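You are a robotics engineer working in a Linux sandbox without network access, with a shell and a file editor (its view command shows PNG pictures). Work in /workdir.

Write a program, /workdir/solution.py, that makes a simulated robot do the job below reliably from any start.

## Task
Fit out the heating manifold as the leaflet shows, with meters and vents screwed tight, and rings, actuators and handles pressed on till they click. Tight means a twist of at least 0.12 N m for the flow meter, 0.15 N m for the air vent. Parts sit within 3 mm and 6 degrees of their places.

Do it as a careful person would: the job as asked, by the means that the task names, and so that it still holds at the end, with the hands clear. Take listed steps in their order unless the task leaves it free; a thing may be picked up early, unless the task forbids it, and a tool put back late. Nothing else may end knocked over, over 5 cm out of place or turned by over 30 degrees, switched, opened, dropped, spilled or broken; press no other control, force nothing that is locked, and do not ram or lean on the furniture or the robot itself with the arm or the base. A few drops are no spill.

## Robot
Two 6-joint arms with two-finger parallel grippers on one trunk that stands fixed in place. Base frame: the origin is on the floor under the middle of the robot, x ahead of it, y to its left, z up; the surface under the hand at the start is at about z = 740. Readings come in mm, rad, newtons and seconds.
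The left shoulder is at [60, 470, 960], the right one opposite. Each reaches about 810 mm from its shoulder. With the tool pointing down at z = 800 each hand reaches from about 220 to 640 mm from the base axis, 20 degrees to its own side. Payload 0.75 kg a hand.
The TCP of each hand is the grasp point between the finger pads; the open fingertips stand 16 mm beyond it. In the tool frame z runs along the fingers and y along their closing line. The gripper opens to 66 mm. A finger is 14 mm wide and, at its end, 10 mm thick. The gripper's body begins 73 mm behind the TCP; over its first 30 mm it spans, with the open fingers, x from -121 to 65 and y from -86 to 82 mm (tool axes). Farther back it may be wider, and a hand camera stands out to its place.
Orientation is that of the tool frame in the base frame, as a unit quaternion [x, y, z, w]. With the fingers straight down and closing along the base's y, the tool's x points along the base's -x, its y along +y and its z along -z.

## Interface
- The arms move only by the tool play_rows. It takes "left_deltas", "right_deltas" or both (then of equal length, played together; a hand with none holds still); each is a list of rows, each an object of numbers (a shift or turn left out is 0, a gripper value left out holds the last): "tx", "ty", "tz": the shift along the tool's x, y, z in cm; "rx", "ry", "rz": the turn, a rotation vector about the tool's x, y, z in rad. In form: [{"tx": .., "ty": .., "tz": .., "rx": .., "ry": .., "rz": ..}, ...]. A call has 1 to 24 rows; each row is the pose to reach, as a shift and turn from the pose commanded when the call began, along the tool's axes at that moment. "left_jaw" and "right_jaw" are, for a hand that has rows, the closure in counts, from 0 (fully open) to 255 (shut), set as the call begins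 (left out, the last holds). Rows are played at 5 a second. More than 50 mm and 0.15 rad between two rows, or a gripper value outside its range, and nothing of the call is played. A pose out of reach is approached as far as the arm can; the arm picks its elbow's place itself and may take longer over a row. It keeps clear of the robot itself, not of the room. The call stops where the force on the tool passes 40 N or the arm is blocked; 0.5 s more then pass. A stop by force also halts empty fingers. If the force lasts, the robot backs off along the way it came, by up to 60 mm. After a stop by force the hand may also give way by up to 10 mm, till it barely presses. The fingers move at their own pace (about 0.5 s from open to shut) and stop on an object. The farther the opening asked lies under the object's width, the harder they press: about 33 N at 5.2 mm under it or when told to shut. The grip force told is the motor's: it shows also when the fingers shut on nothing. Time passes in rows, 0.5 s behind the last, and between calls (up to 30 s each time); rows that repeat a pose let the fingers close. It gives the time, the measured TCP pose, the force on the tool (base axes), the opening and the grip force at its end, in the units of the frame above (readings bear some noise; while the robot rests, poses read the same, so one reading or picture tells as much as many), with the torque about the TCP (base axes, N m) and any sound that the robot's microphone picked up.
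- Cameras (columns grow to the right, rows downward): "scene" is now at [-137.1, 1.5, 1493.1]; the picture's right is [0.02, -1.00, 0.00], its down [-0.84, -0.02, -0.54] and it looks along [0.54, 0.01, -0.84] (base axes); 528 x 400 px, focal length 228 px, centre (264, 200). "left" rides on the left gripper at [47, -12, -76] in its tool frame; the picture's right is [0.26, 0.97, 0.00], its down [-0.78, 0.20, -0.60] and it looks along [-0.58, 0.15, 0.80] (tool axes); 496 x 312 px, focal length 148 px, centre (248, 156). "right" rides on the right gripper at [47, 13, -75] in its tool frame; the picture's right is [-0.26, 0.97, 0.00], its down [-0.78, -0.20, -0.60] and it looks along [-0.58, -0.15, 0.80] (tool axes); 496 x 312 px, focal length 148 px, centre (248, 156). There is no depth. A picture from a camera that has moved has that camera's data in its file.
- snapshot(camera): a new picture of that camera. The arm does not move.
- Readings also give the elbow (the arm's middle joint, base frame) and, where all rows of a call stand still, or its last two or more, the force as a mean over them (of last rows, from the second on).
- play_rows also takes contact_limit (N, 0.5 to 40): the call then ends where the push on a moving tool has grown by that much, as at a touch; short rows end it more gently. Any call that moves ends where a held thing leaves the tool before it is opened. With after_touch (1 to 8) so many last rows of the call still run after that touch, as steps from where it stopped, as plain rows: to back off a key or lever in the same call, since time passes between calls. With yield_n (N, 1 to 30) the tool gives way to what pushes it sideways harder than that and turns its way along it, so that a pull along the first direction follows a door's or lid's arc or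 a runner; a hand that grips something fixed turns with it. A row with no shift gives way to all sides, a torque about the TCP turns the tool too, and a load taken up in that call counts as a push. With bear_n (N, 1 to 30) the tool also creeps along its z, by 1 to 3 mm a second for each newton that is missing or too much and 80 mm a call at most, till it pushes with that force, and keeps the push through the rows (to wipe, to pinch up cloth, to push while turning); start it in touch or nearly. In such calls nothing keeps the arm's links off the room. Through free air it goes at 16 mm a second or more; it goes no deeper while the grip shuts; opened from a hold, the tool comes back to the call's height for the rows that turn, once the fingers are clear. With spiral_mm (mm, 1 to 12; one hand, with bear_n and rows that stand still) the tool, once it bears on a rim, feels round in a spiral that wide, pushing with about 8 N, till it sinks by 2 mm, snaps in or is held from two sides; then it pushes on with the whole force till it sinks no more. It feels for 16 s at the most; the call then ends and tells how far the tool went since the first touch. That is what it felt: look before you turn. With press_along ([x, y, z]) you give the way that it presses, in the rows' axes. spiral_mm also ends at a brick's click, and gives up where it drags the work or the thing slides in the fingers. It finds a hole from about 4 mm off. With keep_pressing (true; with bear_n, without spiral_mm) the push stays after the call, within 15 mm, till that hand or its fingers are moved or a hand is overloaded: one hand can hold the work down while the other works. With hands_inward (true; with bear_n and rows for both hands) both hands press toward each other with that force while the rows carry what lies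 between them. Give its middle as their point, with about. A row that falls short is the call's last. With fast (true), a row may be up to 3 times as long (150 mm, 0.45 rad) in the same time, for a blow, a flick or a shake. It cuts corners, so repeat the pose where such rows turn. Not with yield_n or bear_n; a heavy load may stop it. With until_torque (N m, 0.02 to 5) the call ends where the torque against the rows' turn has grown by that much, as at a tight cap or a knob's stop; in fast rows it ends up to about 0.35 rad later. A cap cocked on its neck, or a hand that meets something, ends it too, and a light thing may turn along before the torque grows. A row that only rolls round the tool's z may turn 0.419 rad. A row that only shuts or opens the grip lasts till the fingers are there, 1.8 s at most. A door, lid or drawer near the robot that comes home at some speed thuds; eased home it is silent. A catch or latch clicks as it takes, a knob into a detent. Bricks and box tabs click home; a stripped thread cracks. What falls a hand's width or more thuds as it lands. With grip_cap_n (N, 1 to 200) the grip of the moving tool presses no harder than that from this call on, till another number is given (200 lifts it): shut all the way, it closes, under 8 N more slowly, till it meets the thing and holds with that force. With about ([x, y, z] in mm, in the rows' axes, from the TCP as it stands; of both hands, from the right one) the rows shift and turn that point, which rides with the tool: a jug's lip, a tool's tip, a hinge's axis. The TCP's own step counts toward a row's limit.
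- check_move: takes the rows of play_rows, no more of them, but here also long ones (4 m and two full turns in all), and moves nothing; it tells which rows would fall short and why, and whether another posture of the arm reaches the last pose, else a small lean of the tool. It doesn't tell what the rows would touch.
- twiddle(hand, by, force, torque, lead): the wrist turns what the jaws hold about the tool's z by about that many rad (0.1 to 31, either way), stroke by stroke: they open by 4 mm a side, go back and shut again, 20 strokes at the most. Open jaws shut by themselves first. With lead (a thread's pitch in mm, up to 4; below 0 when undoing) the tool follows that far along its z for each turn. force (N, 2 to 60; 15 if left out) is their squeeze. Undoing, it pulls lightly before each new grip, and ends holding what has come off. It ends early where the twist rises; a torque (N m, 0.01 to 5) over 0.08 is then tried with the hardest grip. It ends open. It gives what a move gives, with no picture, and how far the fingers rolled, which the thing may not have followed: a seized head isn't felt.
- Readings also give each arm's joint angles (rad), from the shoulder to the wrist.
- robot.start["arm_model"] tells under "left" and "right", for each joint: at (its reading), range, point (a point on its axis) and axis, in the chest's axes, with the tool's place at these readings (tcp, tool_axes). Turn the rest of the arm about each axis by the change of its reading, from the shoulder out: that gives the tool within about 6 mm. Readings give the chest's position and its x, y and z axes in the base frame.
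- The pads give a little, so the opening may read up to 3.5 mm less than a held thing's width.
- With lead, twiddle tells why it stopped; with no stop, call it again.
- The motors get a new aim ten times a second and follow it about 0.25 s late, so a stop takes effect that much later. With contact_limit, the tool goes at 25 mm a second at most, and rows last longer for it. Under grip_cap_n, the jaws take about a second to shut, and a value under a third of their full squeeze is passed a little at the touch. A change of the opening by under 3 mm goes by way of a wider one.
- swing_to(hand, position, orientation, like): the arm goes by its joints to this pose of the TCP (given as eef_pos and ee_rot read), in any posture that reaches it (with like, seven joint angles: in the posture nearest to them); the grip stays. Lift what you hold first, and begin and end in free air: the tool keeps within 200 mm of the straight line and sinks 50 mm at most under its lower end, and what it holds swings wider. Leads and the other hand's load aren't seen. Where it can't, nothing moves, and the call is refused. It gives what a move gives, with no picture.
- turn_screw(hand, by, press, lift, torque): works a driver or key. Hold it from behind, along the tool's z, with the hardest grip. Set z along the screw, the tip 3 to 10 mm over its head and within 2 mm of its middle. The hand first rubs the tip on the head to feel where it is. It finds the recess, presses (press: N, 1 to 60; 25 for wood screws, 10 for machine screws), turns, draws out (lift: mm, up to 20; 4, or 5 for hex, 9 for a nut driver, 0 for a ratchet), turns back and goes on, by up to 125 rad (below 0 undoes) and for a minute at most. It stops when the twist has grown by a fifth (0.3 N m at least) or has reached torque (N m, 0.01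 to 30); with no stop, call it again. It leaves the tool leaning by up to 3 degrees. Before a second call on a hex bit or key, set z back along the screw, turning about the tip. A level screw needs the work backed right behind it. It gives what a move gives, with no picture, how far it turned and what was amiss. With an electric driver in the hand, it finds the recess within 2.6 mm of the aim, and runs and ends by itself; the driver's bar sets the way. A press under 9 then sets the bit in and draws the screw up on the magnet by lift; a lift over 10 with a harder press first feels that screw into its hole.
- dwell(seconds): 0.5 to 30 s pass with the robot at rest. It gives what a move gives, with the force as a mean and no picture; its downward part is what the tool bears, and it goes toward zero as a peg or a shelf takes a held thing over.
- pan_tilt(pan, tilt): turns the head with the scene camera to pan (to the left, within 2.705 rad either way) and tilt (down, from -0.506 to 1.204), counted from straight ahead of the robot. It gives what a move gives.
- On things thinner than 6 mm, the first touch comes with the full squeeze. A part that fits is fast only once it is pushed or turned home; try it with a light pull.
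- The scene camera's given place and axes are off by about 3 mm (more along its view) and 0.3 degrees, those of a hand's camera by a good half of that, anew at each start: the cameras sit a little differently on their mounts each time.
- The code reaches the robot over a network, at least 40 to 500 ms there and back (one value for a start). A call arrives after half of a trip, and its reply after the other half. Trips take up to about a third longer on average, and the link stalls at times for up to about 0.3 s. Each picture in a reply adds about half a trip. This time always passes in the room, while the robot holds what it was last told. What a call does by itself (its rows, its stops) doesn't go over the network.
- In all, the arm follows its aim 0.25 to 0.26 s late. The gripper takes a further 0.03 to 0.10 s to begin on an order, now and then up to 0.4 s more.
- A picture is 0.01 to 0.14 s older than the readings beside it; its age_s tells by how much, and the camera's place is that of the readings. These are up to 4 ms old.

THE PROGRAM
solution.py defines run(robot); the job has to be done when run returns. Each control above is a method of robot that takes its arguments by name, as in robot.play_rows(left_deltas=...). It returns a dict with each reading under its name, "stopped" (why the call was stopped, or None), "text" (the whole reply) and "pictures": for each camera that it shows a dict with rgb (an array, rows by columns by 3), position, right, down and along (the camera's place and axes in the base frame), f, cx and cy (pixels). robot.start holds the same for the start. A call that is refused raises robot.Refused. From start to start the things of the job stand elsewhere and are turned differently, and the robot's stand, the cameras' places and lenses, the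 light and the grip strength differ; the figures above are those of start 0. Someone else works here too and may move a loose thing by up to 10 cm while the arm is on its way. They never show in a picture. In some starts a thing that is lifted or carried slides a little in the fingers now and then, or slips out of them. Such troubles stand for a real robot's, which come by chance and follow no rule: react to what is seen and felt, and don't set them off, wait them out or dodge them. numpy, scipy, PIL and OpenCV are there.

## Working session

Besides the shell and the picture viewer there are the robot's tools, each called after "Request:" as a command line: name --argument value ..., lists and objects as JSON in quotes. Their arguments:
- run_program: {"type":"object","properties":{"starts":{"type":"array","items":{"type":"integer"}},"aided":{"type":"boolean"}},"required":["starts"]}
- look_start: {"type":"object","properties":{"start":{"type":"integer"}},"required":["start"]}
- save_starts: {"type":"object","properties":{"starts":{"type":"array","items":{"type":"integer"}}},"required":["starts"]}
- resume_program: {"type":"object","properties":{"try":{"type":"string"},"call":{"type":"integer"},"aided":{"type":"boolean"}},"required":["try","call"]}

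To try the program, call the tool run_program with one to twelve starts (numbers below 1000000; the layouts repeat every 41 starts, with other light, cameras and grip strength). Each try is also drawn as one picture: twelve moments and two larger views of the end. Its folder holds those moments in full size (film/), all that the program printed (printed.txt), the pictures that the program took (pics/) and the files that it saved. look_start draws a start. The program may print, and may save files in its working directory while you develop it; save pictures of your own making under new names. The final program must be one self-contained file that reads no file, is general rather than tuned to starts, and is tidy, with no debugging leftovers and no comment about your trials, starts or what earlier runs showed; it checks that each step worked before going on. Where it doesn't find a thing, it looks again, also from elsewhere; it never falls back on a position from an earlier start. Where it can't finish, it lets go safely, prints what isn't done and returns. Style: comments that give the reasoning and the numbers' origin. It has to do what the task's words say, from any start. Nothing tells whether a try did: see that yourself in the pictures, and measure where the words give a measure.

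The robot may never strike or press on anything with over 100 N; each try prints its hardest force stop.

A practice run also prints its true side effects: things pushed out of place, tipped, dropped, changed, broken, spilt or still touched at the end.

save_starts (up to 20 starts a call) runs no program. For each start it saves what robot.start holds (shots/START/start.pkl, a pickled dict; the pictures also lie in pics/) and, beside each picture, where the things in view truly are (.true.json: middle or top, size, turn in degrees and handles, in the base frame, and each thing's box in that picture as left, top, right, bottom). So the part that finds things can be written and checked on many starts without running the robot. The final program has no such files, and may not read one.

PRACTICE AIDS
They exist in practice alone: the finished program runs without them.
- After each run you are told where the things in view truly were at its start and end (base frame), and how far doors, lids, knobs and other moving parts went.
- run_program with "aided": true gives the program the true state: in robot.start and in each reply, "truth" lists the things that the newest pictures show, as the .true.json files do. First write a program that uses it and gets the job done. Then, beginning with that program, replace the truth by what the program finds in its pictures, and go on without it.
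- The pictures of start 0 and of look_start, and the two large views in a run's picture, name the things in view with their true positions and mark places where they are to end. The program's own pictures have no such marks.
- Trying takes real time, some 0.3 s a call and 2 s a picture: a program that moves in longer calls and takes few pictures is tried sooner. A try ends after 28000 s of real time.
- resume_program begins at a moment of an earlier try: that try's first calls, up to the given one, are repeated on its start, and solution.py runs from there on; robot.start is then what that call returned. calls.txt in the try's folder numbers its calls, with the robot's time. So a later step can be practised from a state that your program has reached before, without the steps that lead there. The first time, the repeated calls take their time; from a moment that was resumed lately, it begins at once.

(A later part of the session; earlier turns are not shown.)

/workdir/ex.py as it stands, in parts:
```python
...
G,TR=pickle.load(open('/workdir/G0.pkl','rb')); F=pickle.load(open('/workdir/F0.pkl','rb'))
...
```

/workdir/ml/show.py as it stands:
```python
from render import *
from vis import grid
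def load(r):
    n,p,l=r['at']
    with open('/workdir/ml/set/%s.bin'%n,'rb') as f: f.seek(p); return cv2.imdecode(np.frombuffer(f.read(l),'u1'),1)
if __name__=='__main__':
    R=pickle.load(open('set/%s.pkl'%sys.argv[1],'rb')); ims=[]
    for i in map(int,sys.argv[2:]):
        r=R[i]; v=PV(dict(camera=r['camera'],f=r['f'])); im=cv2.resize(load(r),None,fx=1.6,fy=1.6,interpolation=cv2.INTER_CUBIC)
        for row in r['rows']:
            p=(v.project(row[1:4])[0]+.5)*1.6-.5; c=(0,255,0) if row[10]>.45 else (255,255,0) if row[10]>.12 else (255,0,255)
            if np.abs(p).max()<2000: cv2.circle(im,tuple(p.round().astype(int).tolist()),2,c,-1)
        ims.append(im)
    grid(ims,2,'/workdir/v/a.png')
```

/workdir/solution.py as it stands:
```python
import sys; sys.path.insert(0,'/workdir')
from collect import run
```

```bash
cd /workdir; cat ml/gen.py; cat ml/train_old.py
```

```text
"""makes training pictures: real views with drawn parts added, and 3D labels"""
from render import *
import glob
SLEEVES=[('sl',x,y) for x in(36,-32) for y in(134,76.5,19)]+[('sm',104,-76),('sm',104,-139.5),('ss',36,-55),('ss',36,-129)]
def man_things(F,skip=()):
    """F: manifold frame (u,v,h). returns solids [(key,T,label)]"""
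    out=[]
    for j,(vv,h) in enumerate(((-48,60),(48,80))):
        for key,u,name in [('vp' if j==0 else 'mp',u,'port') for u in(-50,0,50)]+[('ap',100,'port'),('we',-100,'well'),('st',-153,'stem')]:
            L=size(key)[0]; out.append((key,F@pose([u,vv,h+L/2]),None if (j,u) in skip else (K[name],apply(F,[[u,vv,h+L]])[0],(j,u))))
        out.append(('bar',F@frame([-32,vv,h],EX),None))
        if (j,-194) not in skip: out.append((None,None,(K['inlet'],apply(F,[[-194,vv,h]])[0],(j,-194))))
        out.append((None,None,(K['plug'],apply(F,[[127,vv,h]])[0],None)))
    return out
def seats(j_u=None):
    S=[(0,(1,u),[u,48,136]) for u in(-50,0,50)]+[(1,(1,u),[u,48,128]) for u in(-50,0,50)]+[(2,(0,u),[u,-48,96]) for u in(-50,0,50)]+[(3,(0,u),[u,-48,112]) for u in(-50,0,50)]
    for k,u,h in((4,100,114),(5,-100,98),(6,-153,101),(8,-187,60)): S+=[(k+(j if k==6 else 0),(j,-194 if k==8 else u),[u,96*j-48,h+20*j]) for j in(0,1)]
    return S
def masks():
    f='/workdir/ml/masks.pkl'
    if os.path.exists(f): return pickle.load(open(f,'rb'))
    A={}
    for s in range(100,118):
        for v in loadC(s)[1]:
            if v.tag=='near':
                o=min((8,13.5,19,22,29.5,37.5,45,55,66),key=lambda o:abs(o-v.opening)); a=A.setdefault((v.side,o),[0,0]); a[0]=a[0]+(v.rgb.max(2)<75).astype('f'); a[1]+=1
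    M={k:cv2.morphologyEx((a[0]/a[1]>.6).astype('u1'),cv2.MORPH_OPEN,np.ones((3,3)))>0 for k,a in A.items()}; pickle.dump(M,open(f,'wb')); return M
MASKS=masks()
def finger_depth(v):
    m=MASKS[min((k for k in MASKS if k[0]==v.side),key=lambda k:abs(k[1]-v.opening))]; D=np.full((312,496),np.inf,F32); C=inverse(v.tool)@v.camera
    r=(grid_rays(v,(slice(0,312),slice(0,496)),1)[0].reshape(312,496,3)[m])@v.tool[:3,:3].astype(F32); d=np.full(len(r),95,F32); o=C[:3,3].astype(F32)
    for t in np.arange(110,10,-2.5):
        x,y,z=(o+F32(t)*r).T; d[(z<17)&(np.abs(x)<8+.36*(16-z))&(np.abs(y)>v.opening/2)&(np.abs(y)<v.opening/2+32)]=t
    D[m]=d; return D
def box_depth(v,T,half,rays):
    o=((v.eye-T[:3,3])@T[:3,:3]).astype(F32); d=rays@T[:3,:3].astype(F32); h=np.array(half,F32)
    with np.errstate(all='ignore'): a,b=(-h-o)/d,(h-o)/d
    t0=np.minimum(a,b).max(1); return np.where((np.maximum(a,b).min(1)>t0)&(t0>0),t0,np.inf).reshape(312,496)
def lab(k,c,T=None,known=True,site=None,w=1.,arrow=None):
    a=np.full(3,np.nan); l=np.full(3,np.nan)
    if T is not None and known:
        if k==1: l=T[:3,2]
        else: a=T[:3,2]
        if k in(6,7): l=T[:3,0]
    if arrow is not None: a=arrow
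    return dict(k=k,c=np.array(c,float),a=a,l=l,site=site,w=w,own=None)
def part_pose(t,G,fix=None):
    k=K[t['name']]; c=apply(G,[t['centre']])[0]
    if t['tilt']<=1 or t['tilt']>=179:
        for z in(740,754):
            if abs(c[2]-LEN[k]/2-z)<.9: c[2]=z+LEN[k]/2
        return pose(c,G[:3,:3]@turn([0,0,t['yaw']*DEG])@turn([np.pi*(t['tilt']>90),0,0])),True
    if fix is not None: return pose(c,fix),True
    return pose(c,G[:3,:3]@turn([0,0,t['yaw']*DEG])@turn([t['tilt']*DEG,0,0])),False
def static_scene(T,G,fixes={}):
    get=lambda n:[t for t in T if t['name']==n]; B=G@pose(np.array(get('manifold kit board')[0]['centre'])*[1,1,0]+[-.5,0,0])
    F=B@pose([0,-437,740],turn([0,0,-np.pi/2])); solids=[]; extra=[]
    for t in T:
        if t['name'] in K:
            P,known=part_pose(t,G,fixes.get(tuple(t['centre']))); solids.append((K[t['name']],P,lab(K[t['name']],P[:3,3],P,known)))
        elif 'pack' in t['name']: solids.append((None,None,lab(K['pack'],apply(G,[t['centre']])[0])))
        elif t['name']=='manifold leaflet':
            a=t['yaw']*DEG; e,b=heading(np.array(a)),heading(np.array(a+np.pi/2))
            for sg in(-1,1): solids.append((None,None,lab(K['corner'],apply(G,[np.array(t['centre'])*[1,1,0]+e*210*sg-b*96.5+740*EZ])[0],arrow=G[:3,:3]@e*-sg,w=.3)))
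    for key,x,y in SLEEVES:
        L=size(key)[0]; solids.append((key,B@pose([x,y,754+L/2]),lab(K['sleeve'],apply(B,[[x,y,754+L]])[0])))
    for key,P,l in man_things(F): solids.append((key,P,l and lab(l[0],l[1],site=l[2])))
    return B,F,solids
def own_of_point(v,c,r):
    px,d=v.project(c); rr=r*v.f/max(d,1)
    if d<5 or not(-rr<px[0]<495+rr and -rr<px[1]<311+rr): return None
    lo=np.maximum(px-rr,0).astype(int); hi=np.minimum(px+rr+1,[496,312]).astype(int); w=(slice(lo[1],hi[1]),slice(lo[0],hi[0]))
    return w,np.full((hi[1]-lo[1],hi[0]-lo[0]),norm(c-v.eye)-(12 if r<20 else 35),F32)
def scene_depth(v,B,solids):
    rays=grid_rays(v,(slice(0,312),slice(0,496)),1)[0]; D=np.minimum(finger_depth(v),box_depth(v,B@pose([0,0,747]),(132.5,170,7),rays)); L=[]
    for key,P,l in solids:
        o=depth_of(v,key,P) if key is not None and norm(P[:3,3]-v.eye)<650 else None
        if o: D[o[0]]=np.minimum(D[o[0]],o[1])
        if l:
            l=dict(l); l['own']=o if l['k']<9 else own_of_point(v,l['c'],{K['pack']:22,K['plug']:17,K['inlet']:16}.get(l['k'],9))
            if l['own'] and l['k'] in(K['plug'],K['inlet']): l['own']=(l['own'][0],l['own'][1]-15)
            if l['own']: L.append(l)
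    return D,L
def finish(v,D,L,occupied=()):
    rows=[]
    for l in L:
        if l['site'] in occupied and l['k']>8: continue
        w,o=l['own']; m=np.isfinite(o)
        if m.sum()<4: continue
        vis=(D[w][m]>o[m]-2.5).mean(); px,d=v.project(l['c']); edge=min(px[0],495-px[0],px[1],311-px[1])*d/v.f if d>1 else -99
        vis*=np.clip(.55+edge/25,0,1); rows.append([l['k'],*l['c'],*l['a'],*l['l'],vis,l['w']])
    return np.array(rows,F32).reshape(-1,12)
REST={0:(95,),1:(90,),2:(81,),3:(90,180),4:(85,89),5:(56,56,90,180),6:(90,90,180),7:(90,90,180),8:(90,180,180)}
def random_pose(k,rng):
    u=rng.random(); t=0 if u<.2 else rng.choice(REST[k])+rng.normal(0,3) if u<.65 else rng.uniform(0,55) if u<.82 else np.arccos(rng.uniform(-1,1))/DEG
    sp=rng.uniform(0,7) if k not in(6,7) or u>.75 else rng.normal(0,.05)
    return turn([0,0,rng.uniform(0,7)])@turn([t*DEG,0,0])@turn([0,0,sp])
def low_point(k,R):
    if k in(6,7): p=np.array([[x,y,z] for x,yy,zs in((7.5,6.5,(-10.5,6.5)),(-7.5,6.5,(-10.5,6.5)),(26,4,(-3.5,10.5)),(-26,4,(-3.5,10.5))) for y in(yy,-yy) for z in zs]); return (p@R[2]).min()
    p=np.array(PROF[k]); return ((p[:,1]-LEN[k]/2)*R[2,2]-p[:,0]*np.sqrt(max(1-R[2,2]**2,0))).min()
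def axis_pts(k,P): return P[:3,3]+np.linspace(-1,1,5)[:,None]*(P[:3,0]*21 if k in(6,7) else P[:3,2]*max(LEN[k]/2-9,0))
RAD={0:10,1:14,2:11,3:19,4:14,5:17,6:8,7:8,8:18,'sl':13,'sm':12,'ss':8}
GRIPS={0:((13.8,(48,68)),(19,(24,34))),1:((29,(5,8)),),2:((22,(15,22)),),3:((38,(20,47)),),4:((30,(32,57)),),5:((37.5,(26,30)),(8.5,(6,14))),6:((13,(7,13)),(52,(10,15))),7:((13,(7,13)),(52,(10,15))),8:((37.5,(8,14)),)}
def shadow(v,img,D,k,P,floor,light,rng):
    s=np.zeros((156,248),F32)
    for d,pw in zip(light.dirs[:2],(1,.6)):
        m=np.zeros((156,248),'u1')
        for c in axis_pts(k,P):
            q=c-d*(c[2]-floor)/d[2]; px,z=v.project(q+RAD[k]*heading(np.linspace(0,6.3,10)))
            if (z>10).all(): cv2.fillConvexPoly(m,np.clip(px/2,-999,999).astype('i'),1)
        s+=m*F32(pw)
    return s
def compose(v,D,L,B,F,solids,rng,hand=True,mount=True,count=7):
    img,white=prep(v); D=D.copy(); L=list(L); light=Light(rng,white); g=v.rgb[...,1].astype(F32); new=[]; occ=set()
    sharpness=np.abs(cv2.Laplacian(g,-1)).mean()/max(np.abs(cv2.Laplacian(cv2.GaussianBlur(g,(0,0),1.5),-1)).mean(),1e-3); blur=float(np.clip(1.35-.16*sharpness,.3,1.1))*rng.uniform(.8,1.2); sharp=rng.uniform(0,.9)*(blur<.7)
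    taken=[(axis_pts(key,P) if key in LEN else P[None,:3,3],RAD[key]) for key,P,l in solids if key in RAD]; Fi,Bi=inverse(F),inverse(B)
    for _ in range(count*5):
        if len(new)>=count: break
        r=v.rays(rng.uniform([20,10],[476,300]))
        if r[2]>-.45: continue
        c=v.eye+r*(755-v.eye[2])/r[2]; m=apply(Fi,c[None])[0]; b=apply(Bi,c[None])[0]
        if norm(c-v.eye)>380 or not(-190<b[0]<200 and -330<b[1]<290) or (m[0]>-215 and abs(m[1])<105) or (b[0]>150 and b[1]<0): continue
        k=rng.choice(9,p=np.array([1.2,1,1.4,.9,1.2,1.4,.9,.9,1.3])/10.2); R=random_pose(k,rng); floor=754 if abs(b[0])<138 and abs(b[1])<175 else 740; c[2]=floor-low_point(k,R); P=pose(c,R); a=axis_pts(k,P)
        if any(norm(a[:,None]-p[None]).min()<RAD[k]+r for p,r in taken): continue
        taken.append((a,RAD[k])); new.append((k,P,floor))
    if new:
        s=sum(shadow(v,img,D,k,P,f,light,rng) for k,P,f in new); s=cv2.resize(cv2.GaussianBlur(np.minimum(s,1.4),(0,0),rng.uniform(.6,2.2)),(496,312)); img*=(1-rng.uniform(.1,.38)*s)[...,None]
    if mount and rng.random()<.75:
        stage=rng.integers(1,26); S=seats()
        for i,(k,site,c) in enumerate(S):
            if i<stage and rng.random()<.93 and not(k==2 and stage>i+3):
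                if k==1 and site not in occ: continue
                R=turn([0,-np.pi/2,0]) if k==8 else turn([0,0,rng.uniform(0,7)*(k not in(6,7))]); up=rng.uniform(0,7)*(rng.random()<.25); R=turn(rng.normal(0,.01+.01*up,3))@R
                new.append((k,F@pose(c+up*R[:,2],R),740)); occ.add(site)
    if hand:
        opts=[(k,w,s) for k in GRIPS for w,s in GRIPS[k] if abs(w-v.opening)<3.1]
        if opts and rng.random()<.93:
            k,w,s=opts[rng.integers(len(opts))]; phi=rng.normal(0,.1) if rng.random()<.4 else rng.uniform(-1.4,1.4) if rng.random()<.8 else rng.uniform(-3.14,3.14)
            if k==5 and w<10: phi=np.pi+rng.uniform(-1.4,1.4)
            R=turn([rng.normal(0,.02),0,0])@turn([0,phi+np.pi,0])@turn([0,0,rng.uniform(0,7) if k not in(6,7) else np.pi/2*(w>40)]); P=v.tool@pose(np.array([rng.normal(0,2.5),0,rng.uniform(-3,13)])-R[:,2]*(rng.uniform(*s)-LEN[k]/2),R); new.append((k,P,740))
    new.sort(key=lambda n:-norm(n[1][:3,3]-v.eye)+30*(n[0]==1)*0); before=img.copy()
    for k,P,floor in new:
        o=draw(v,img,D,k,P,light,rng,blur,floor,sharp)
        if o: l=lab(k,P[:3,3],P); l['own']=o; l['w']=1.001; L.append(l)
    img+=(np.abs(img-before).max(2,keepdims=True)>.01)*rng.standard_normal(img.shape,F32)*F32(rng.uniform(.002,.015))
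    return np.clip(img*255+.5,0,255).astype('u1'),finish(v,D,L,occ)
def record(v,rgb,rows,B):
    return dict(jpg=cv2.imencode('.jpg',rgb,[cv2.IMWRITE_JPEG_QUALITY,96,cv2.IMWRITE_JPEG_SAMPLING_FACTOR,cv2.IMWRITE_JPEG_SAMPLING_FACTOR_444])[1],camera=v.camera,f=v.f,rows=rows,board=B[:3,3])
def make(s,reps=3):
    arms,V,T,G=loadC(s); rng=np.random.default_rng(s); f='/workdir/data/X%d.pkl'%s; fixes={}
    if os.path.exists(f): G,fixes=pickle.load(open(f,'rb'))
    B,F,solids=static_scene(T,G,fixes); out=[]
    for v in V:
        D,L=scene_depth(v,B,solids); out.append(record(v,v.rgb,finish(v,D,L),B))
        for r in range(reps if v.tag=='near' else 2): out.append(record(v,*compose(v,D,L,B,F,solids,rng),B))
        if v.tag=='near' and v.opening<56 and abs(v.opening-45)>2:
            for r in range(4): out.append(record(v,*compose(v,D,L,B,F,solids,rng,count=2*(r%2),mount=r%2),B))
        del v._rgb,v.soft
    store('S%d'%s,out)
def store(name,out):
    os.makedirs('/workdir/ml/set',exist_ok=True); pos=0
    with open('/workdir/ml/set/%s.bin'%name,'wb') as f:
        for r in out: j=r.pop('jpg').tobytes(); f.write(j); r['at']=(name,pos,len(j)); pos+=len(j)
    pickle.dump(out,open('/workdir/ml/set/%s.pkl'%name,'wb'))
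if __name__=='__main__':
    for s in sys.argv[1:]: t=time.time(); make(int(s)); print(s,time.time()-t,flush=True)
import os; os.environ['OMP_NUM_THREADS']=os.environ['OPENBLAS_NUM_THREADS']='1'
from show import *
from e_net import Chart
import net,glob,multiprocessing as mp
from net import NC,NO
cv2.setNumThreads(1)
CW=np.array([1.2,1,1.3,.8,1.2,1.3,1.3,1.3,1.2,.45,.9,1.1,1.1,.5,.12,.15,.5])
_g={}
def chart_image(rgb,cam,f,axes,dist,n):
    if n not in _g: a=np.arange(n,dtype=F32)-F32((n-1)/2); u,v=np.meshgrid(a,a); _g[n]=np.stack([u.ravel(),v.ravel(),np.ones(n*n,F32),(u*u+v*v).ravel()])
    M=cam[:3,:3].T@axes; M=np.c_[M[:,:2]/dist,M[:,2],-M[:,2]/(4*dist*dist)].astype(F32); r=M@_g[n]; z=F32(f)/np.maximum(r[2],F32(.05))
    return cv2.remap(rgb,(r[0]*z+F32(247.5)).reshape(n,n),(r[1]*z+F32(155.5)).reshape(n,n),cv2.INTER_LINEAR)
def colour(im,rng):
    if rng.random()<.15: im=cv2.GaussianBlur(im,(0,0),rng.uniform(.5,1.2))
    lut=np.clip((np.arange(256,dtype=F32)[:,None]/255)**F32(np.exp(rng.normal(0,.12)))*np.exp(rng.normal(0,.13)+rng.normal(0,.035,3)).astype(F32),0,1)*4-1.8
    x=cv2.LUT(im,lut.reshape(256,1,3).astype(F32))
    if rng.random()<.5: s=np.exp(rng.normal(0,.15)); x=cv2.transform(x,(s*np.eye(3)+(1-s)/3).astype(F32))
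    return x
def crop(r,rgb,rng,n,aug=True):
    rows=r['rows']; cam=r['camera']; eye=cam[:3,3]; d=rows[:,1:4]-eye; rg=norm(d); d=d/rg[:,None]; k=rows[:,0].astype(int); vis=rows[:,10]
    w=CW[k]*(vis>.4)*(rg<480)*np.where(rg>330,.3,1)*np.where(rg<125,2.5,1)*np.where((rows[:,11]==1)&(k<9),1.5,1)*np.where(rows[:,11]>1.5,rows[:,11],1)
    if rng.random()<.12 or w.sum()==0:
        z=unit(np.r_[(rng.uniform([0,0],[496,312])-[247.5,155.5])/r['f'],1])@cam[:3,:3].T; dist=np.clip((eye[2]-rng.uniform(750,850))/max(-z[2],.3),70,480); jit=0
    else:
        i=rng.choice(len(w),p=w/w.sum()); z=d[i]; wide=rng.random()<.4 or n>96; dist=rg[i]*np.exp(rng.uniform(-.42,.42) if wide else rng.normal(0,.07)); jit=(n*.3 if wide else 10)
    x=unit(np.cross(z,rng.normal(size=3))); y=np.cross(z,x); z=unit(z+(x*rng.uniform(-1,1)+y*rng.uniform(-1,1))*jit/dist); x=unit(x-z*(x@z)); axes=np.c_[x,np.cross(z,x)*rng.choice([-1,1]),z]
    im=chart_image(rgb,cam,r['f'],axes,dist,n); x=colour(im,rng) if aug else im.astype(F32)*F32(4/255)-F32(1.8)
    l=d@axes; p=l[:,:2]/np.maximum(1+l[:,2:],1e-3); px=2*dist*p+(n-1)/2; sc=dist*(1+(p*p).sum(1))/rg; m=n//8
    T=np.zeros((m,m,NC),F32); W=np.ones((m,m,NC),F32); regs=[]; cx=np.arange(m)*8+3.5; b=eye+z*dist-r['board']
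    if not(-520<b[1]<330): W[...,16]=0
    if b[1]>420: W[...,15]=0
    use=np.flatnonzero((np.abs(px-(n-1)/2)<n/2+12).all(1)&(vis>.06)&(sc>.4)&(sc<2.1)); pos=[]
    for i in use:
        dx,dy=px[i,0]-cx,px[i,1]-cx; dd=np.hypot(dx[None],dy[:,None]); edge=n/2-np.abs(px[i]-(n-1)/2).max(); good=vis[i]>.4 and .62<sc[i]<1.6 and rg[i]<520 and edge>3
        W[...,k[i]][dd<(11 if good else 16)]=0
        if good: pos.append((i,dx,dy,dd,edge))
    for i,dx,dy,dd,edge in pos:
        T[...,k[i]][dd<6.5]=1; W[...,k[i]][dd<6.5]=1; iy,ix=np.nonzero(dd<10.5); t=np.full((len(ix),NO),np.nan,F32); t[:,1]=dx[ix]/8; t[:,2]=dy[iy]/8; t[:,3]=np.log(sc[i])*5
        def local(a): a=a@axes; return a-(l[i]+EZ)*(a@(l[i]+EZ))/(1+l[i,2])+2*EZ*(a@l[i])
        if rows[i,4]==rows[i,4]: t[:,5:8]=local(rows[i,4:7])
        if rows[i,7]==rows[i,7]: a=local(rows[i,7:10]); t[:,8:14]=np.r_[a*a,1.414*a*a[[1,2,0]]]
        ww=np.where(dd[iy,ix]<6.5,1,.35); regs.append((iy,ix,k[i],t,ww/ww.sum()*min(rows[i,11],1)*(.3 if k[i] in(14,15) else 1)*np.clip(edge/24,.2,1)*min(vis[i]+.2,1),rows[i,11]!=F32(1.001)))
    return x,T,W,regs
LW=np.array([0,8,8,5,0,14,14,14,8,8,8,8,8,8],F32)*.2
def loss(out,batch,S):
    g=np.zeros_like(out); T=np.stack([b[1] for b in batch]); W=np.stack([b[2] for b in batch]); z=out[...,0]; p=1/(1+np.exp(-np.clip(z,-25,25))); e=p-T
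    g[...,0]=W*e*np.where(T>0,1.,np.abs(e)*.9+.1)*1.0; S['heat']+=float((W*e*e).sum()); S['n']+=len(batch)
    R=[(np.full(len(r[0]),j),r[0],r[1],np.full(len(r[0]),r[2]),r[3],r[4],np.full(len(r[0]),r[5])) for j,b in enumerate(batch) for r in b[3]]
    if R:
        j,iy,ix,k,t,w,real=(np.concatenate(c) for c in zip(*R)); o=out[j,iy,ix,k]; e=np.nan_to_num(o-t); err=np.hypot(e[:,1],e[:,2])*8; gr=np.zeros_like(e)
        for sl,delta in((slice(1,3),.04),(slice(3,4),.04),(slice(5,8),.015),(slice(8,14),.025)): gr[:,sl]=e[:,sl]/np.sqrt((e[:,sl]**2).sum(1,keepdims=True)+delta**2)
        gr*=LW; gr[:,4]=np.clip(o[:,4]-np.log(err+.2),-1,1)*.3; np.add.at(g,(j,iy,ix,k),gr*w[:,None].astype(F32))
        for tag,m in(('R',real&(k<9)),('S',~real),('M',(k>8)&(k<14))):
            S[tag+'w']+=w[m].sum(); S[tag+'off']+=(w*err)[m].sum(); S[tag+'sc']+=(w*np.abs(e[:,3])*20)[m].sum(); S[tag+'ax']+=(w*(norm(e[:,5:8])+(k==1)*norm(e[:,8:])/1.414)*57)[m].sum()
    return g
def stream(R,pw,rng,n,per):
    buf=[]
    while True:
        for i in rng.choice(len(R),512,p=pw):
            rgb=load(R[i]); buf+=[crop(R[i],rgb,rng,n) for _ in range(per)]
            while len(buf)>(300 if n==96 else 30): j=rng.integers(len(buf)); buf[j],buf[-1]=buf[-1],buf[j]; yield buf.pop()
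def ns(G):
    X=G/(np.linalg.norm(G)+1e-9); t=X.shape[0]>X.shape[1]; X=X.T if t else X
    for _ in range(5): A=X@X.T; X=3.4445*X+(-4.775*A+2.0315*A@A)@X
    return X.T if t else X
def views(buf,shapes):
    a=np.frombuffer(buf,F32); o=np.cumsum([0]+[int(np.prod(s)) for s in shapes]); return [a[o[i]:o[i+1]].reshape(s) for i,s in enumerate(shapes)]
def fmt(S): return 'heat %.3f '%(S['heat']/S['n'])+' '.join('%s off %.2f sc %.2f ax %.2f |'%(t,*(S[t+k]/max(S[t+'w'],1e-9) for k in('off','sc','ax'))) for t in 'RSM')
def worker(me,A,shapes,pb,gb,bar,R,pw,val):
    from collections import defaultdict
    rng=np.random.default_rng([me,int(time.time())]); P=views(pb,shapes); GG=[views(g,shapes) for g in gb]; G=GG[me]; M=[np.zeros_like(p) for p in P]; V=[np.zeros_like(p) for p in P]
    small,big=stream(R,pw,rng,96,5),stream(R,pw,rng,160,1); S=defaultdict(float); t0=time.time(); mats=[i for i,p in enumerate(P) if p.ndim==2]; mine=[i for i in range(len(P)) if (i//3)%2==me]
    for step in range(1,A.steps+1):
        for g in G: g[...]=0
        for src,cnt in [(small,4)]*(A.batch//4)+[(big,1)]*(A.batch//12):
            b=[next(src) for _ in range(cnt)]; keep=[]; out=net.forward(P,np.stack([c[0] for c in b]),keep); net.backward(P,keep,loss(out,b,S),G)
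        bar.wait(); lr=A.lr*min(step/150,1,(1-step/(A.steps+1))/.75+.005)
        for i in mine:
            g=GG[0][i]+GG[1][i]
            if P[i].ndim==2 and i!=len(P)-2: M[i]*=F32(.95); M[i]+=g; P[i]*=F32(1-lr*A.wd); P[i]-=F32(lr*.2*np.sqrt(max(g.shape)))*ns(g+F32(.95)*M[i])
            else: M[i]+=F32(.1)*(g-M[i]); V[i]+=F32(.01)*(g*g-V[i]); P[i]-=F32(lr*(.4 if P[i].ndim==2 else 1))*M[i]/(np.sqrt(V[i]/F32(1-.99**step))+F32(1e-3))
        bar.wait()
        if me==0 and (step%A.every==0 or step==A.steps):
            Sv=defaultdict(float)
            for j in range(0,len(val),4): loss(net.forward(P,np.stack([c[0] for c in val[j:j+4]])),val[j:j+4],Sv)
            print(step,int(time.time()-t0),fmt(S),' VAL',fmt(Sv),flush=True); S.clear(); pickle.dump([p.copy() for p in P],open(A.out,'wb'))
if __name__=='__main__':
    import argparse; ap=argparse.ArgumentParser(); ap.add_argument('out'); ap.add_argument('--init'); ap.add_argument('--steps',type=int,default=2000); ap.add_argument('--lr',type=float,default=2e-3); ap.add_argument('--wd',type=float,default=.03); ap.add_argument('--batch',type=int,default=12); ap.add_argument('--every',type=int,default=500); ap.add_argument('--val',default='S116,S117'); ap.add_argument('--runw',type=float,default=1.); A=ap.parse_args()
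    R,Rv=[],[]
    for f in sorted(glob.glob('set/*.pkl')): (Rv if f[4:-4] in A.val.split(',') else R).extend(pickle.load(open(f,'rb')))
    pw=np.array([A.runw if r['at'][0][0]=='R' else 1. for r in R]); pw/=pw.sum(); rng=np.random.default_rng(0); val=[crop(r,load(r),rng,96,False) for r in [Rv[i] for i in rng.integers(len(Rv),size=600)]]
    P0=pickle.load(open(A.init,'rb')) if A.init else net.init(rng); shapes=[p.shape for p in P0]; n=sum(p.size for p in P0); print(len(R),'pictures',n,'weights',flush=True)
    ctx=mp.get_context('fork'); pb=ctx.RawArray('f',n); gb=[ctx.RawArray('f',n) for _ in range(2)]
    for p,q in zip(views(pb,shapes),P0): p[...]=q
    bar=ctx.Barrier(2); p=ctx.Process(target=worker,args=(1,A,shapes,pb,gb,bar,R,pw,val),daemon=True); p.start(); worker(0,A,shapes,pb,gb,bar,R,pw,val)
```

```bash
cd /workdir; ls runs | head -60 | tr '\n' ' '; ls runs/016_start0; cat runs/016_start0/log.txt | cut -c1-260 | tail -60; cat ml/f1.log
```

```text
004_start0 005_start0 005_start1 005_start2 006_start0 006_start10 006_start11 007_start0 008_start0 009_start0 010_start0 011_start0 012_start0 013_start0 014_start0 015_start0 016_start0 017_start0 018_start100 018_start101 018_start102 018_start103 018_start104 018_start105 019_start106 019_start107 019_start108 019_start109 019_start110 019_start111 019_start112 019_start113 019_start114 019_start115 019_start116 019_start117 020_start118 020_start119 020_start120 020_start121 020_start122 020_start123 020_start124 020_start125 calls.log
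calls.txt
film
film.png
log.txt
pics
printed.txt
solution.py
views.pkl
CALL 56
== c
nudge 2 [-0.56  0.36 -1.55  0.02 -0.02  0.09]
inhand air vent [-689.69   81.2   171.34] 0 -59.0
                     ~~~~^^^^^^^^^^^^^^^^^^^^^^^^^^^^^^^^^^^^^^^
  File "/workdir/ex.py", line 76, in seat
    T=over(R,c,half,s,5,yaw); R.move(shifted(T,EZ*10)); R.move(T,step=5); nudge(R,T); state(R,n,'above')
                              ~~~~~~^^^^^^^^^^^^^^^^^^
  File "/workdir/src/b_arm.py", line 236, in move
    raise Trouble("a pose is out of reach")
a_base.Trouble: a pose is out of reach

== d
nudge 2 [ 0.69 -0.99  1.07 -0.19 -0.2  -0.2 ]
nudge 2 [-0.68 -1.33 -1.49 -0.11  0.17  0.09]
inhand flow meter [-2.83  0.9   2.26] 0 101.0
nudge 0 [-0.42  0.15 -0.04 -0.05  0.09  0.33]
above        tcp [  2.7  48.5 157.2] part ([0.1, 47.3, 154.0], 101.0, 0) F [ 0.2 -0.2  0.3] M [-0.02  0.02  0.07] w 18.5 | 
down         tcp [  2.   48.9 150. ] part ([-0.9, 47.3, 147.0], 101.0, 1) F [0.2 1.1 1.4] M [0.03 0.04 0.06] w 18.5 | 
spiral       tcp [  1.5  48.6 141.8] part ([-0.9, 47.3, 141.0], 101.0, 0) F [8.4 6.  6.2] M [-0.06  0.6  -0.06] w 18.6 | the right tool went since the first touch: [-0.2, 0.0, -1.6]
twiddle      tcp [ -0.9  48.3 135.2] part ([-0.9, 47.3, 139.0], 60.0, 0) F [ 0.9 -0.2 -0.2] M [-0.03  0.01  0.03] w 29.9 | fingers rolled: 6.301 strokes: 5
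35.39999999999998 [0.17 0.43 1.6  0.02 1.12 0.2 ]
twiddle      tcp [ -0.5  48.  130.8] part ([-0.9, 47.3, 137.0], 60.0, 0) F [ 1.   0.5 -0.3] M [ 0.   -0.03  0.  ] w 35.1 | fingers rolled: 6.301 strokes: 4
27.399999999999977 [0.16 0.43 1.61 0.03 1.1  0.19]
twiddle      tcp [  1.   48.1 128.1] part ([-0.9, 47.3, 136.0], 86.0, 0) F [ 0.  -0.3 -0.3] M [0.04 0.   0.02] w 55.0 | fingers rolled: 5.794 strokes: 6 stopped: the twist at the wrist rose to the torque asked for
60.400000000000034 [ 0.16  0.44  1.61  0.01  1.11 -1.86]
clear        tcp [  0.8  48.  186.8] part ([-0.9, 47.3, 136.0], 86.0, 0) F [ 0.2 -0.2 -1.8] M [ 0.03 -0.04  0.03] w 40.2 | 
CALL 123
== e
nudge 2 [ 0.63 -0.67  1.03  0.1  -0.03 -0.15]
inhand lock ring [ 0.64  0.27 10.4 ] 1 60.0
nudge 0 [-0.26  0.15 -0.58 -0.04 -0.06 -0.03]
above        tcp [  0.1  48.4 196.3] part ([0.1, 48.3, 186.0], 60.0, 1) F [-0.3 -0.1  1.7] M [-0.05  0.04 -0.01] w 28.4 | 
down         tcp [ -0.4  47.7 146.7] part ([-0.9, 47.3, 136.0], 60.0, 0) F [ 0.5 -0.2  1.4] M [ 0.01  0.04 -0.02] w 28.4 | 
spiral       tcp [ -0.7  47.3 138.2] part ([-0.9, 47.3, 128.0], 60.0, 0) F [0.  0.  2.5] M [-0.01  0.02 -0.05] w 28.4 | the right tool went since the first touch: [-0.7, 0.2, -0.8] heard: snap stopped in row 2 (right hand): it sank and bears again, or is held 
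bear         tcp [ -0.4  48.  137.7] part ([-0.9, 47.3, 128.0], 60.0, 0) F [-11.9  -2.4  25.9] M [-0.18  0.28  0.  ] w 28.4 | 
clear        tcp [ -0.4  47.  199.5] part ([-0.9, 47.3, 128.0], 60.0, 0) F [-1.   0.6 -1.7] M [ 0.02 -0.03  0.  ] w 45.2 | 
CALL 146
== f
nudge 0 [-0.45 -0.11  0.52  0.05 -0.2  -0.12]
nudge 0 [ 0.17  0.83  1.16 -0.14  0.17  0.06]
inhand valve insert [-0.38  0.18 13.47] 0 51.0
nudge 2 [-0.49  0.41 -1.03 -0.07  0.23  0.05]
above        tcp [ -0.  -48.3 126.9] part ([0.4, -49.7, 113.0], 51.0, 0) F [-2.3 -0.5 -0.9] M [-0.02 -0.02  0.  ] w 21.5 | 
down         tcp [ -0.6 -47.6 119. ] part ([-0.6, -48.7, 106.0], 50.0, 0) F [1.2 3.1 0.8] M [ 0.04  0.02 -0.05] w 21.5 | 
spiral       tcp [ -0.2 -47.8 110.5] part ([-0.6, -48.7, 97.0], 51.0, 1) F [0.6 4.2 9.8] M [ 0.07  0.03 -0.07] w 21.5 | the right tool went since the first touch: [-0.2, -0.2, 0.2]
bear         tcp [ -0.1 -47.5 110.4] part ([-0.6, -48.7, 97.0], 51.0, 1) F [-2.7  4.5 23. ] M [-0.01  0.33 -0.01] w 21.5 | 
clear        tcp [ -0.3 -47.5 171.4] part ([-0.6, -48.7, 96.0], 51.0, 0) F [-0.2  0.  -1.6] M [0.02 0.02 0.  ] w 40.7 | 
CALL 184
== g
nudge 2 [-0.28  0.79 -1.59  0.21 -0.01 -0.17]
nudge 2 [-0.15  0.72  0.28  0.09 -0.03  0.08]
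inhand valve actuator [ 2.37  0.9  23.4 ] 0 -46.0
nudge 0 [ 0.33  0.27 -1.02 -0.15  0.17  0.21]
above        tcp [  0.7 -45.3 158.4] part ([0.4, -47.7, 135.0], -46.0, 0) F [0.6 0.  0.3] M [0.01 0.05 0.02] w 37.9 | 
down         tcp [  0.9 -46.2 145.7] part ([0.4, -48.7, 122.0], -46.0, 0) F [0.6 0.5 0.9] M [-0.01  0.01  0.02] w 37.9 | 
spiral       tcp [ -0.4 -46.2 135.7] part ([-0.6, -48.7, 112.0], -46.0, 0) F [-0.3  1.3  2.5] M [ 0.07 -0.12 -0.05] w 37.9 | the right tool went since the first touch: [-0.2, 0.5, -0.8] heard: snap stopped in row 2 (right hand): it sank and bears again, or is 
bear         tcp [ -0.3 -45.7 135.4] part ([-0.6, -48.7, 112.0], -46.0, 0) F [-12.9  -3.2  25.9] M [-0.16  0.   -0.02] w 37.9 | 
clear        tcp [ -0.1 -47.4 195.6] part ([-0.6, -48.7, 112.0], -46.0, 0) F [ 0.7 -0.1 -1.5] M [ 0.03  0.02 -0.01] w 60.1 | 
CALL 225
17840 pictures
446026 weights
```

```bash
cd /workdir; ls -la old; python -c "
from ex import *
for t in TR: print(t['name'],t['centre'],t['yaw'],t['tilt'])
print(F)"
```

```text
total 40
drwxr-xr-x  2 agent agent 4096 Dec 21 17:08 .
drwxr-xr-x 13 agent agent 4096 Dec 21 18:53 ..
-rw-r--r--  1 agent agent 2199 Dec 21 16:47 kin.py
-rw-r--r--  1 agent agent 1220 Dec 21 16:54 sfm0.py
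-rw-r--r--  1 agent agent 3938 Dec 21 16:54 sfm1.py
-rw-r--r--  1 agent agent 2666 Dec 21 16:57 sfm2.py
-rw-r--r--  1 agent agent 3250 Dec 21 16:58 sfm3.py
-rw-r--r--  1 agent agent  717 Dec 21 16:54 t1.py
-rw-r--r--  1 agent agent  898 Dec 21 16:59 t2.py
-rw-r--r--  1 agent agent 1488 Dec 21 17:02 t3.py
valve insert [364.0, 105.0, 769.0] 51.0 0
dial thermometer [499.0, 139.0, 771.0] 95.0 0
inlet cap [296.0, 119.0, 750.0] 94.0 0
inlet cap [423.0, -175.0, 750.0] 18.0 180
flow meter [359.0, 55.0, 790.0] 101.0 0
lock ring [403.0, 259.0, 746.0] -105.0 0
flow meter [438.0, 90.0, 790.0] 116.0 0
lock ring [336.0, 255.0, 746.0] -111.0 0
flow meter [537.0, -48.0, 790.0] -70.0 0
lock ring [541.0, -151.0, 746.0] 156.0 0
valve actuator [643.0, 130.0, 766.0] -13.0 0
air vent [329.0, 197.0, 787.0] -59.0 0
red wing handle [320.0, 44.0, 764.0] 86.0 0
air vent [344.0, -161.0, 773.0] 117.0 0
blue wing handle [386.0, -20.0, 764.0] -48.0 0
heating manifold [452.0, -360.0, 801.0] -90.0 0
valve insert [621.0, 183.0, 755.0] -154.0 0
valve insert [571.0, 57.0, 769.0] -51.0 0
dial thermometer [309.0, -33.0, 757.0] 104.0 0
valve actuator [501.0, 274.0, 766.0] 127.0 0Traceback (most recent call last):
  File "<string>", line 3, in <module>
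    for t in TR: print(t['name'],t['centre'],t['yaw'],t['tilt'])
                                             ~^^^^^^^
KeyError: 'yaw'
```

```bash
cd /workdir; cat runs/016_start0/solution.py; grep -n "" runs/016_start0/log.txt | grep -E "CALL|==" | tr '\n' ' '; echo; cat runs/017_start0/solution.py; cat runs/017_start0/log.txt | cut -c1-230 | head -70
```

```text
import sys; sys.path.insert(0,'/workdir')
from ex import *
import traceback
def run(robot):
    robot=Rec(robot); L,R=load_cal(robot,'/workdir/runs/007_start0/cal.pkl'); out=[]
    robot.snapshot(camera='left'); robot.pan_tilt(pan=-.45,tilt=.8)
    def twiddle(n,lead,torque,k=3):
        for i in range(k):
            t0=R.reply['clock']; R.read(robot.twiddle(hand='right',by=6.3,force=25,torque=torque,lead=lead)); R.forget_command(); R.jaw=int(255*(1-R.opening/66)); state(R,n,'twiddle'); log(R.reply['clock']-t0,R.q)
    def a():
        n='dial thermometer'; get(R,n,(309,-33),3,0,54); seat(R,n,17,site(-100,48,122),1.57,4,12,5); leave(R,n,54,out)
    def b():
        n='blue wing handle'; get(R,n,(386,-20),2,132*DEG,40); seat(R,n,10.5,site(-153,-48,101),1.578+np.pi*0,4,20,4); R.stay(8,bear_n=25); state(R,n,'bear'); leave(R,n,40,out)
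    def c():
        n='air vent'; get(R,n,(344,-161),-6,1.57,50); seat(R,n,33.5,site(100,-48,94),1.57,4,10,4); R.swing(R.q); twiddle(n,1.5,.2); leave(R,n,50,out); park(R)
    def d():
        n='flow meter'; transfer(L,R,n,(359,55),-20,40); get(R,n,(287,-45),-31,1.57,40); seat(R,n,36,site(0,48,114),1.57,4,10,4,980); R.swing(R.q); twiddle(n,1.5,.16); leave(R,n,40,out)
    def e():
        n='lock ring'; get(R,n,(541,-151),4,1.57,45); seat(R,n,6.5,site(0,48,175),0,45,20,4,980); R.stay(8,bear_n=25); state(R,n,'bear'); leave(R,n,45,out); park(R)
    def f():
        n='valve insert'; transfer(L,R,n,(364,105),-4,40); get(R,n,(287,-45),-2,1.57,40); seat(R,n,15.5,site(0,-48,94),1.57,4,15,4,980); R.stay(8,bear_n=25); state(R,n,'bear'); leave(R,n,40,out); park(R)
    def g():
        n='valve actuator'; transfer(L,R,n,(501,274),-8,60,yaw=0); get(R,n,(287,-45),-8,1.57,60); seat(R,n,26,site(0,-48,105),0,8,20,4,990); R.stay(8,bear_n=28); state(R,n,'bear'); leave(R,n,60,out); park(R)
    for fn in (a,b,c,d,e,f,g):
        try: log('==',fn.__name__); fn()
        except Exception:
            log(traceback.format_exc()[-400:])
            for x in (L,R):
                try: x.jaw=0; x.swing(x.q); x.stay(); travel(x,x.tool,1000); park(x)
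                except Exception: pass
    pickle.dump(out,open('views.pkl','wb'))
1:== a 9:CALL 29 10:== b 19:CALL 56 20:== c 31:== d 46:CALL 123 47:== e 56:CALL 146 57:== f 67:CALL 184 68:== g 78:CALL 225 
import sys; sys.path.insert(0,'/workdir')
from ex import *
import traceback
def run(robot):
    robot=Rec(robot); L,R=load_cal(robot,'/workdir/runs/007_start0/cal.pkl'); out=[]
    L.swing(L.joints(pointing_down([330,600,1060],1.0,(0,.9)))); L.look(); U=F[:3,0]
    def man(): t=near(robot.truth,'heating manifold',(0,0)); log('manifold',t and (t['centre'],t['yaw'],t['tilt']))
    def roll(a,w,n,**k):
        c=np.tile(R.command,(n,1)); c[:,5]+=a*np.arange(1,n+1)/n; c0=R.command.copy(); q0=R.q.copy(); R.rows(c,**k)
        if R.reply['stopped']: R.command=c0; R.command[5]=R.q[5]; R.command_known=True
    def vent():
        n='air vent'; T=pointing_down(site(100,-48,150),0); R.jaw=90; travel(R,T,980); R.look(); R.move(T,step=15); nudge(R,T); state(R,n,'at'); man()
        roll(-1.2,0,9)
        for i in range(14):
            R.grip(0); t0=R.reply['clock']; q0=R.q[5]; roll(2.4,0,18,until_torque=.12); st=R.reply['stopped']; state(R,n,'turn %.2f %.1fs'%(R.q[5]-q0,R.reply['clock']-t0))
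            if st: break
            R.grip(39); roll(-2.4,0,18); T=shifted(T,-EZ*.4)
        for i in range(14):
            roll(.04,0,1); state(R,n,'q %.3f'%R.q[5])
        R.grip(40); state(R,n,'open'); R.move(shifted(R.tool,EZ*60)); man()
    def fit(n,s,R0):
        travel(R,pose(s-U*40,R0),970); c=inhand(R,n)
        T=pose(s-U*16-R0@c,R0); R.move(T,step=15); nudge(R,T); state(R,n,'before'); out.append(vdict(R.look(),tag='capfront'))
        for d in (10,14,18,22,26,30,34):
            R.move(shifted(T,U*d),step=3); state(R,n,'push %d'%d); man()
            if 'heard' in R.reply['text']: break
        R.swing(R.q); R.grip(54); R.move(shifted(R.tool,EZ*70)); out.append(vdict(R.look(),tag='cap')); state(R,n,'clear')
    def cap1():
        n='inlet cap'; p=cen(near(TR,n,(423,-175))); p[2]=759
        # big camera below at 35 degrees, then small camera below at 55
        def lean(p,az,th): return pose(p,turn([0,0,az])@turn([0,-th,0])@pointing_down([0,0,0])[:3,:3])
        T=lean(p+[-4,0,0],0,52*DEG); R.jaw=30; travel(R,T,900); R.look(); R.move(shifted(T,EZ*20)); R.move(T,step=5); nudge(R,T); R.grip(0); state(R,n,'grip'); R.move(shifted(R.tool,EZ*100)); c=inhand(R,n); man()
        R0=lean([0,0,0],1.57,-38*DEG)[:3,:3]; T=pose(np.array([310,-260,759])-R0@c,R0)
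        travel(R,T,900); R.move(shifted(T,EZ*10)); R.move(T,step=3); state(R,n,'laid'); R.grip(56); state(R,n,'open'); R.move(shifted(R.tool,EZ*70)); out.append(vdict(R.look(),tag='laid'))
        for i in range(3): R.read(robot.dwell(seconds=3)); state(R,n,'wait')
        log('CALL',robot.n); t=near(robot.truth,n,(310,-260)); T=pointing_down(cen(t)+EZ*6,1.57); travel(R,T,880); R.move(T,step=10); nudge(R,T); R.grip(0); R.move(shifted(R.tool,EZ*100))
        out.append(vdict(R.look(),tag='held'))
    for fn in (vent,cap1):
        try: log('==',fn.__name__); fn()
        except Exception: log(traceback.format_exc()[-400:]); break
    pickle.dump(out,open('views.pkl','wb'))
== vent
nudge 2 [ 0.23  0.61  0.93 -0.03 -0.28  0.25]
at           tcp [ 99.4 -47.8 150.9] part ([99.4, -48.5, 118.0], 129.0, 0) F [ 0.5 -0.1 -0.7] M [-0.01  0.    0.03] w 43.0 | 
manifold ([452.0, -360.0, 801.0], -90.0, 0)
turn 2.38 5.7s tcp [ 99.7 -46.8 152.7] part ([99.4, -48.5, 118.0], -7.0, 0) F [-0.1 -0.5  0.7] M [-0.06  0.32  0.05] w 29.9 | 
turn 2.38 5.4s tcp [101. -46. 154.] part ([99.4, -47.5, 117.0], -144.0, 0) F [-0.8 -1.6 -0.1] M [-0.16  0.29  0.04] w 29.8 | 
turn 2.39 5.8s tcp [101.  -46.  154.1] part ([99.4, -47.5, 116.0], 80.0, 0) F [-0.2 -2.2 -0.3] M [-0.19  0.32  0.09] w 29.8 | 
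turn 2.39 6.1s tcp [101.3 -45.8 154.2] part ([99.4, -47.5, 116.0], -57.0, 0) F [-0.7 -3.  -0.3] M [-0.16  0.28  0.01] w 30.0 | 
turn 2.38 5.8s tcp [101.2 -45.5 154.6] part ([100.4, -47.5, 115.0], 166.0, 0) F [-1.6 -1.4 -0.4] M [-0.15  0.3   0.06] w 30.0 | 
turn 2.38 5.0s tcp [100.5 -45.9 154.4] part ([100.4, -47.5, 115.0], 23.0, 0) F [-2.6 -1.5  0.7] M [-0.05  0.07  0.08] w 29.6 | 
turn 2.38 7.0s tcp [101.5 -45.7 154.8] part ([100.4, -47.5, 114.0], -113.0, 0) F [-2.7 -1.4  0.6] M [-0.06  0.11  0.06] w 29.6 | 
turn 2.38 6.1s tcp [103.4 -44.8 156.4] part ([100.4, -47.5, 114.0], 132.0, 0) F [-2.3 -2.2  1.9] M [-0.1   0.04  0.16] w 8.1 | 
turn 2.38 7.8s tcp [103.4 -44.8 156.4] part ([100.4, -47.5, 114.0], 132.0, 0) F [-2.9 -1.9  1.3] M [-0.07  0.04  0.17] w 8.2 | 
turn 2.39 7.7s tcp [103.8 -44.6 156.3] part ([100.4, -46.5, 114.0], 132.0, 0) F [-2.  -1.3  1.8] M [-0.08  0.03  0.14] w 7.9 | 
turn 2.39 8.1s tcp [103.5 -44.5 156.3] part ([100.4, -46.5, 114.0], 132.0, 0) F [-1.4 -2.   3.2] M [-0.07  0.06  0.13] w 7.9 | 
turn 2.38 8.2s tcp [101.7 -45.1 156.2] part ([100.4, -46.5, 114.0], 132.0, 0) F [-2.7 -3.   0.7] M [-0.07  0.02  0.13] w 8.2 | 
turn 2.39 8.1s tcp [102.2 -44.9 156.3] part ([100.4, -46.5, 114.0], 132.0, 0) F [-1.6 -0.9 -0.5] M [-0.13  0.03  0.14] w 8.1 | 
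turn 2.39 7.9s tcp [102.8 -44.6 156.5] part ([100.4, -46.5, 114.0], 132.0, 0) F [-1.7 -2.6  2.1] M [-0.06  0.06  0.15] w 7.8 | 
q -1.199     tcp [100.  -43.9 156.4] part ([100.4, -46.5, 114.0], 132.0, 0) F [-0.8  0.1 -0.5] M [-0.02 -0.02  0.04] w 39.1 | 
q -1.155     tcp [100.  -43.9 156.4] part ([100.4, -46.5, 114.0], 132.0, 0) F [ 0.6 -0.4 -0.3] M [-0.03  0.01  0.05] w 39.1 | 
q -1.112     tcp [100.  -43.9 156.4] part ([100.4, -46.5, 114.0], 132.0, 0) F [ 0.  -0.1 -0.6] M [0.01 0.   0.01] w 39.1 | 
q -1.073     tcp [ 99.9 -43.6 156.4] part ([100.4, -46.5, 114.0], 132.0, 0) F [-1.1 -0.4  0.2] M [0.   0.04 0.01] w 39.1 | 
q -1.034     tcp [ 99.9 -43.6 156.4] part ([100.4, -46.5, 114.0], 132.0, 0) F [-0.6 -0.1  0.6] M [-0.03 -0.02  0.05] w 39.1 | 
q -0.997     tcp [ 99.8 -43.6 156.4] part ([100.4, -46.5, 114.0], 132.0, 0) F [0.1 0.2 0.7] M [-0.01 -0.02  0.  ] w 39.1 | 
q -0.955     tcp [ 99.8 -43.5 156.4] part ([100.4, -46.5, 114.0], 132.0, 0) F [-1.3 -0.9 -0.5] M [-0.01 -0.02  0.02] w 39.1 | 
q -0.914     tcp [ 99.9 -43.5 156.4] part ([100.4, -46.5, 114.0], 132.0, 0) F [-0.9 -0.2  0.1] M [-0.01  0.    0.05] w 39.1 | 
q -0.879     tcp [ 99.7 -43.6 156.4] part ([100.4, -46.5, 114.0], 132.0, 0) F [ 0.5 -0.2  0.2] M [0.04 0.   0.04] w 39.1 | 
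q -0.834     tcp [ 99.7 -43.6 156.4] part ([100.4, -46.5, 114.0], 132.0, 0) F [ 1.6 -0.2  0.4] M [0.   0.01 0.03] w 39.1 | 
q -0.798     tcp [ 99.6 -43.6 156.3] part ([100.4, -46.5, 114.0], 132.0, 0) F [-0.3 -0.2  0. ] M [-0.03  0.04  0.01] w 39.1 | 
q -0.756     tcp [ 99.6 -43.6 156.3] part ([100.4, -46.5, 114.0], 132.0, 0) F [ 0.2 -0.1 -0.3] M [0.02 0.02 0.01] w 39.1 | 
q -0.716     tcp [ 99.5 -43.6 156.3] part ([100.4, -46.5, 114.0], 132.0, 0) F [0.8 0.7 0. ] M [0.01 0.01 0.02] w 39.1 | 
q -0.677     tcp [ 99.5 -43.7 156.3] part ([100.4, -46.5, 114.0], 132.0, 0) F [ 0.4 -0.1  0.3] M [ 0.   -0.02  0.06] w 39.1 | 
open         tcp [ 99.5 -43.7 156.3] part ([100.4, -46.5, 114.0], 132.0, 0) F [-0.7  0.   0.5] M [ 0.01 -0.02  0.02] w 40.0 | 
manifold ([453.0, -361.0, 801.0], -89.0, 0)
== cap1
nudge 4 [-1.71 37.63 51.3   1.27 -6.41  5.23]
grip         tcp [-256.5  -36.4   69.6] part None F [ 0.7 -0.8 -1.1] M [ 0.01 -0.02  0.  ] w 0.2 | stops so far: 4, the hardest at 51 N
; c=apply(inverse(v.tool),cen(t)[None])[0]; log('inhand',name,c,t['tilt'],t['yaw']); return c
                                                                                                                    ~~~^^^
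  File "/workdir/ex.py", line 6, in cen
    def cen(t): return apply(G,[t['centre']])[0]
                                ~^^^^^^^^^^
TypeError: 'NoneType' object is not subscriptable
```

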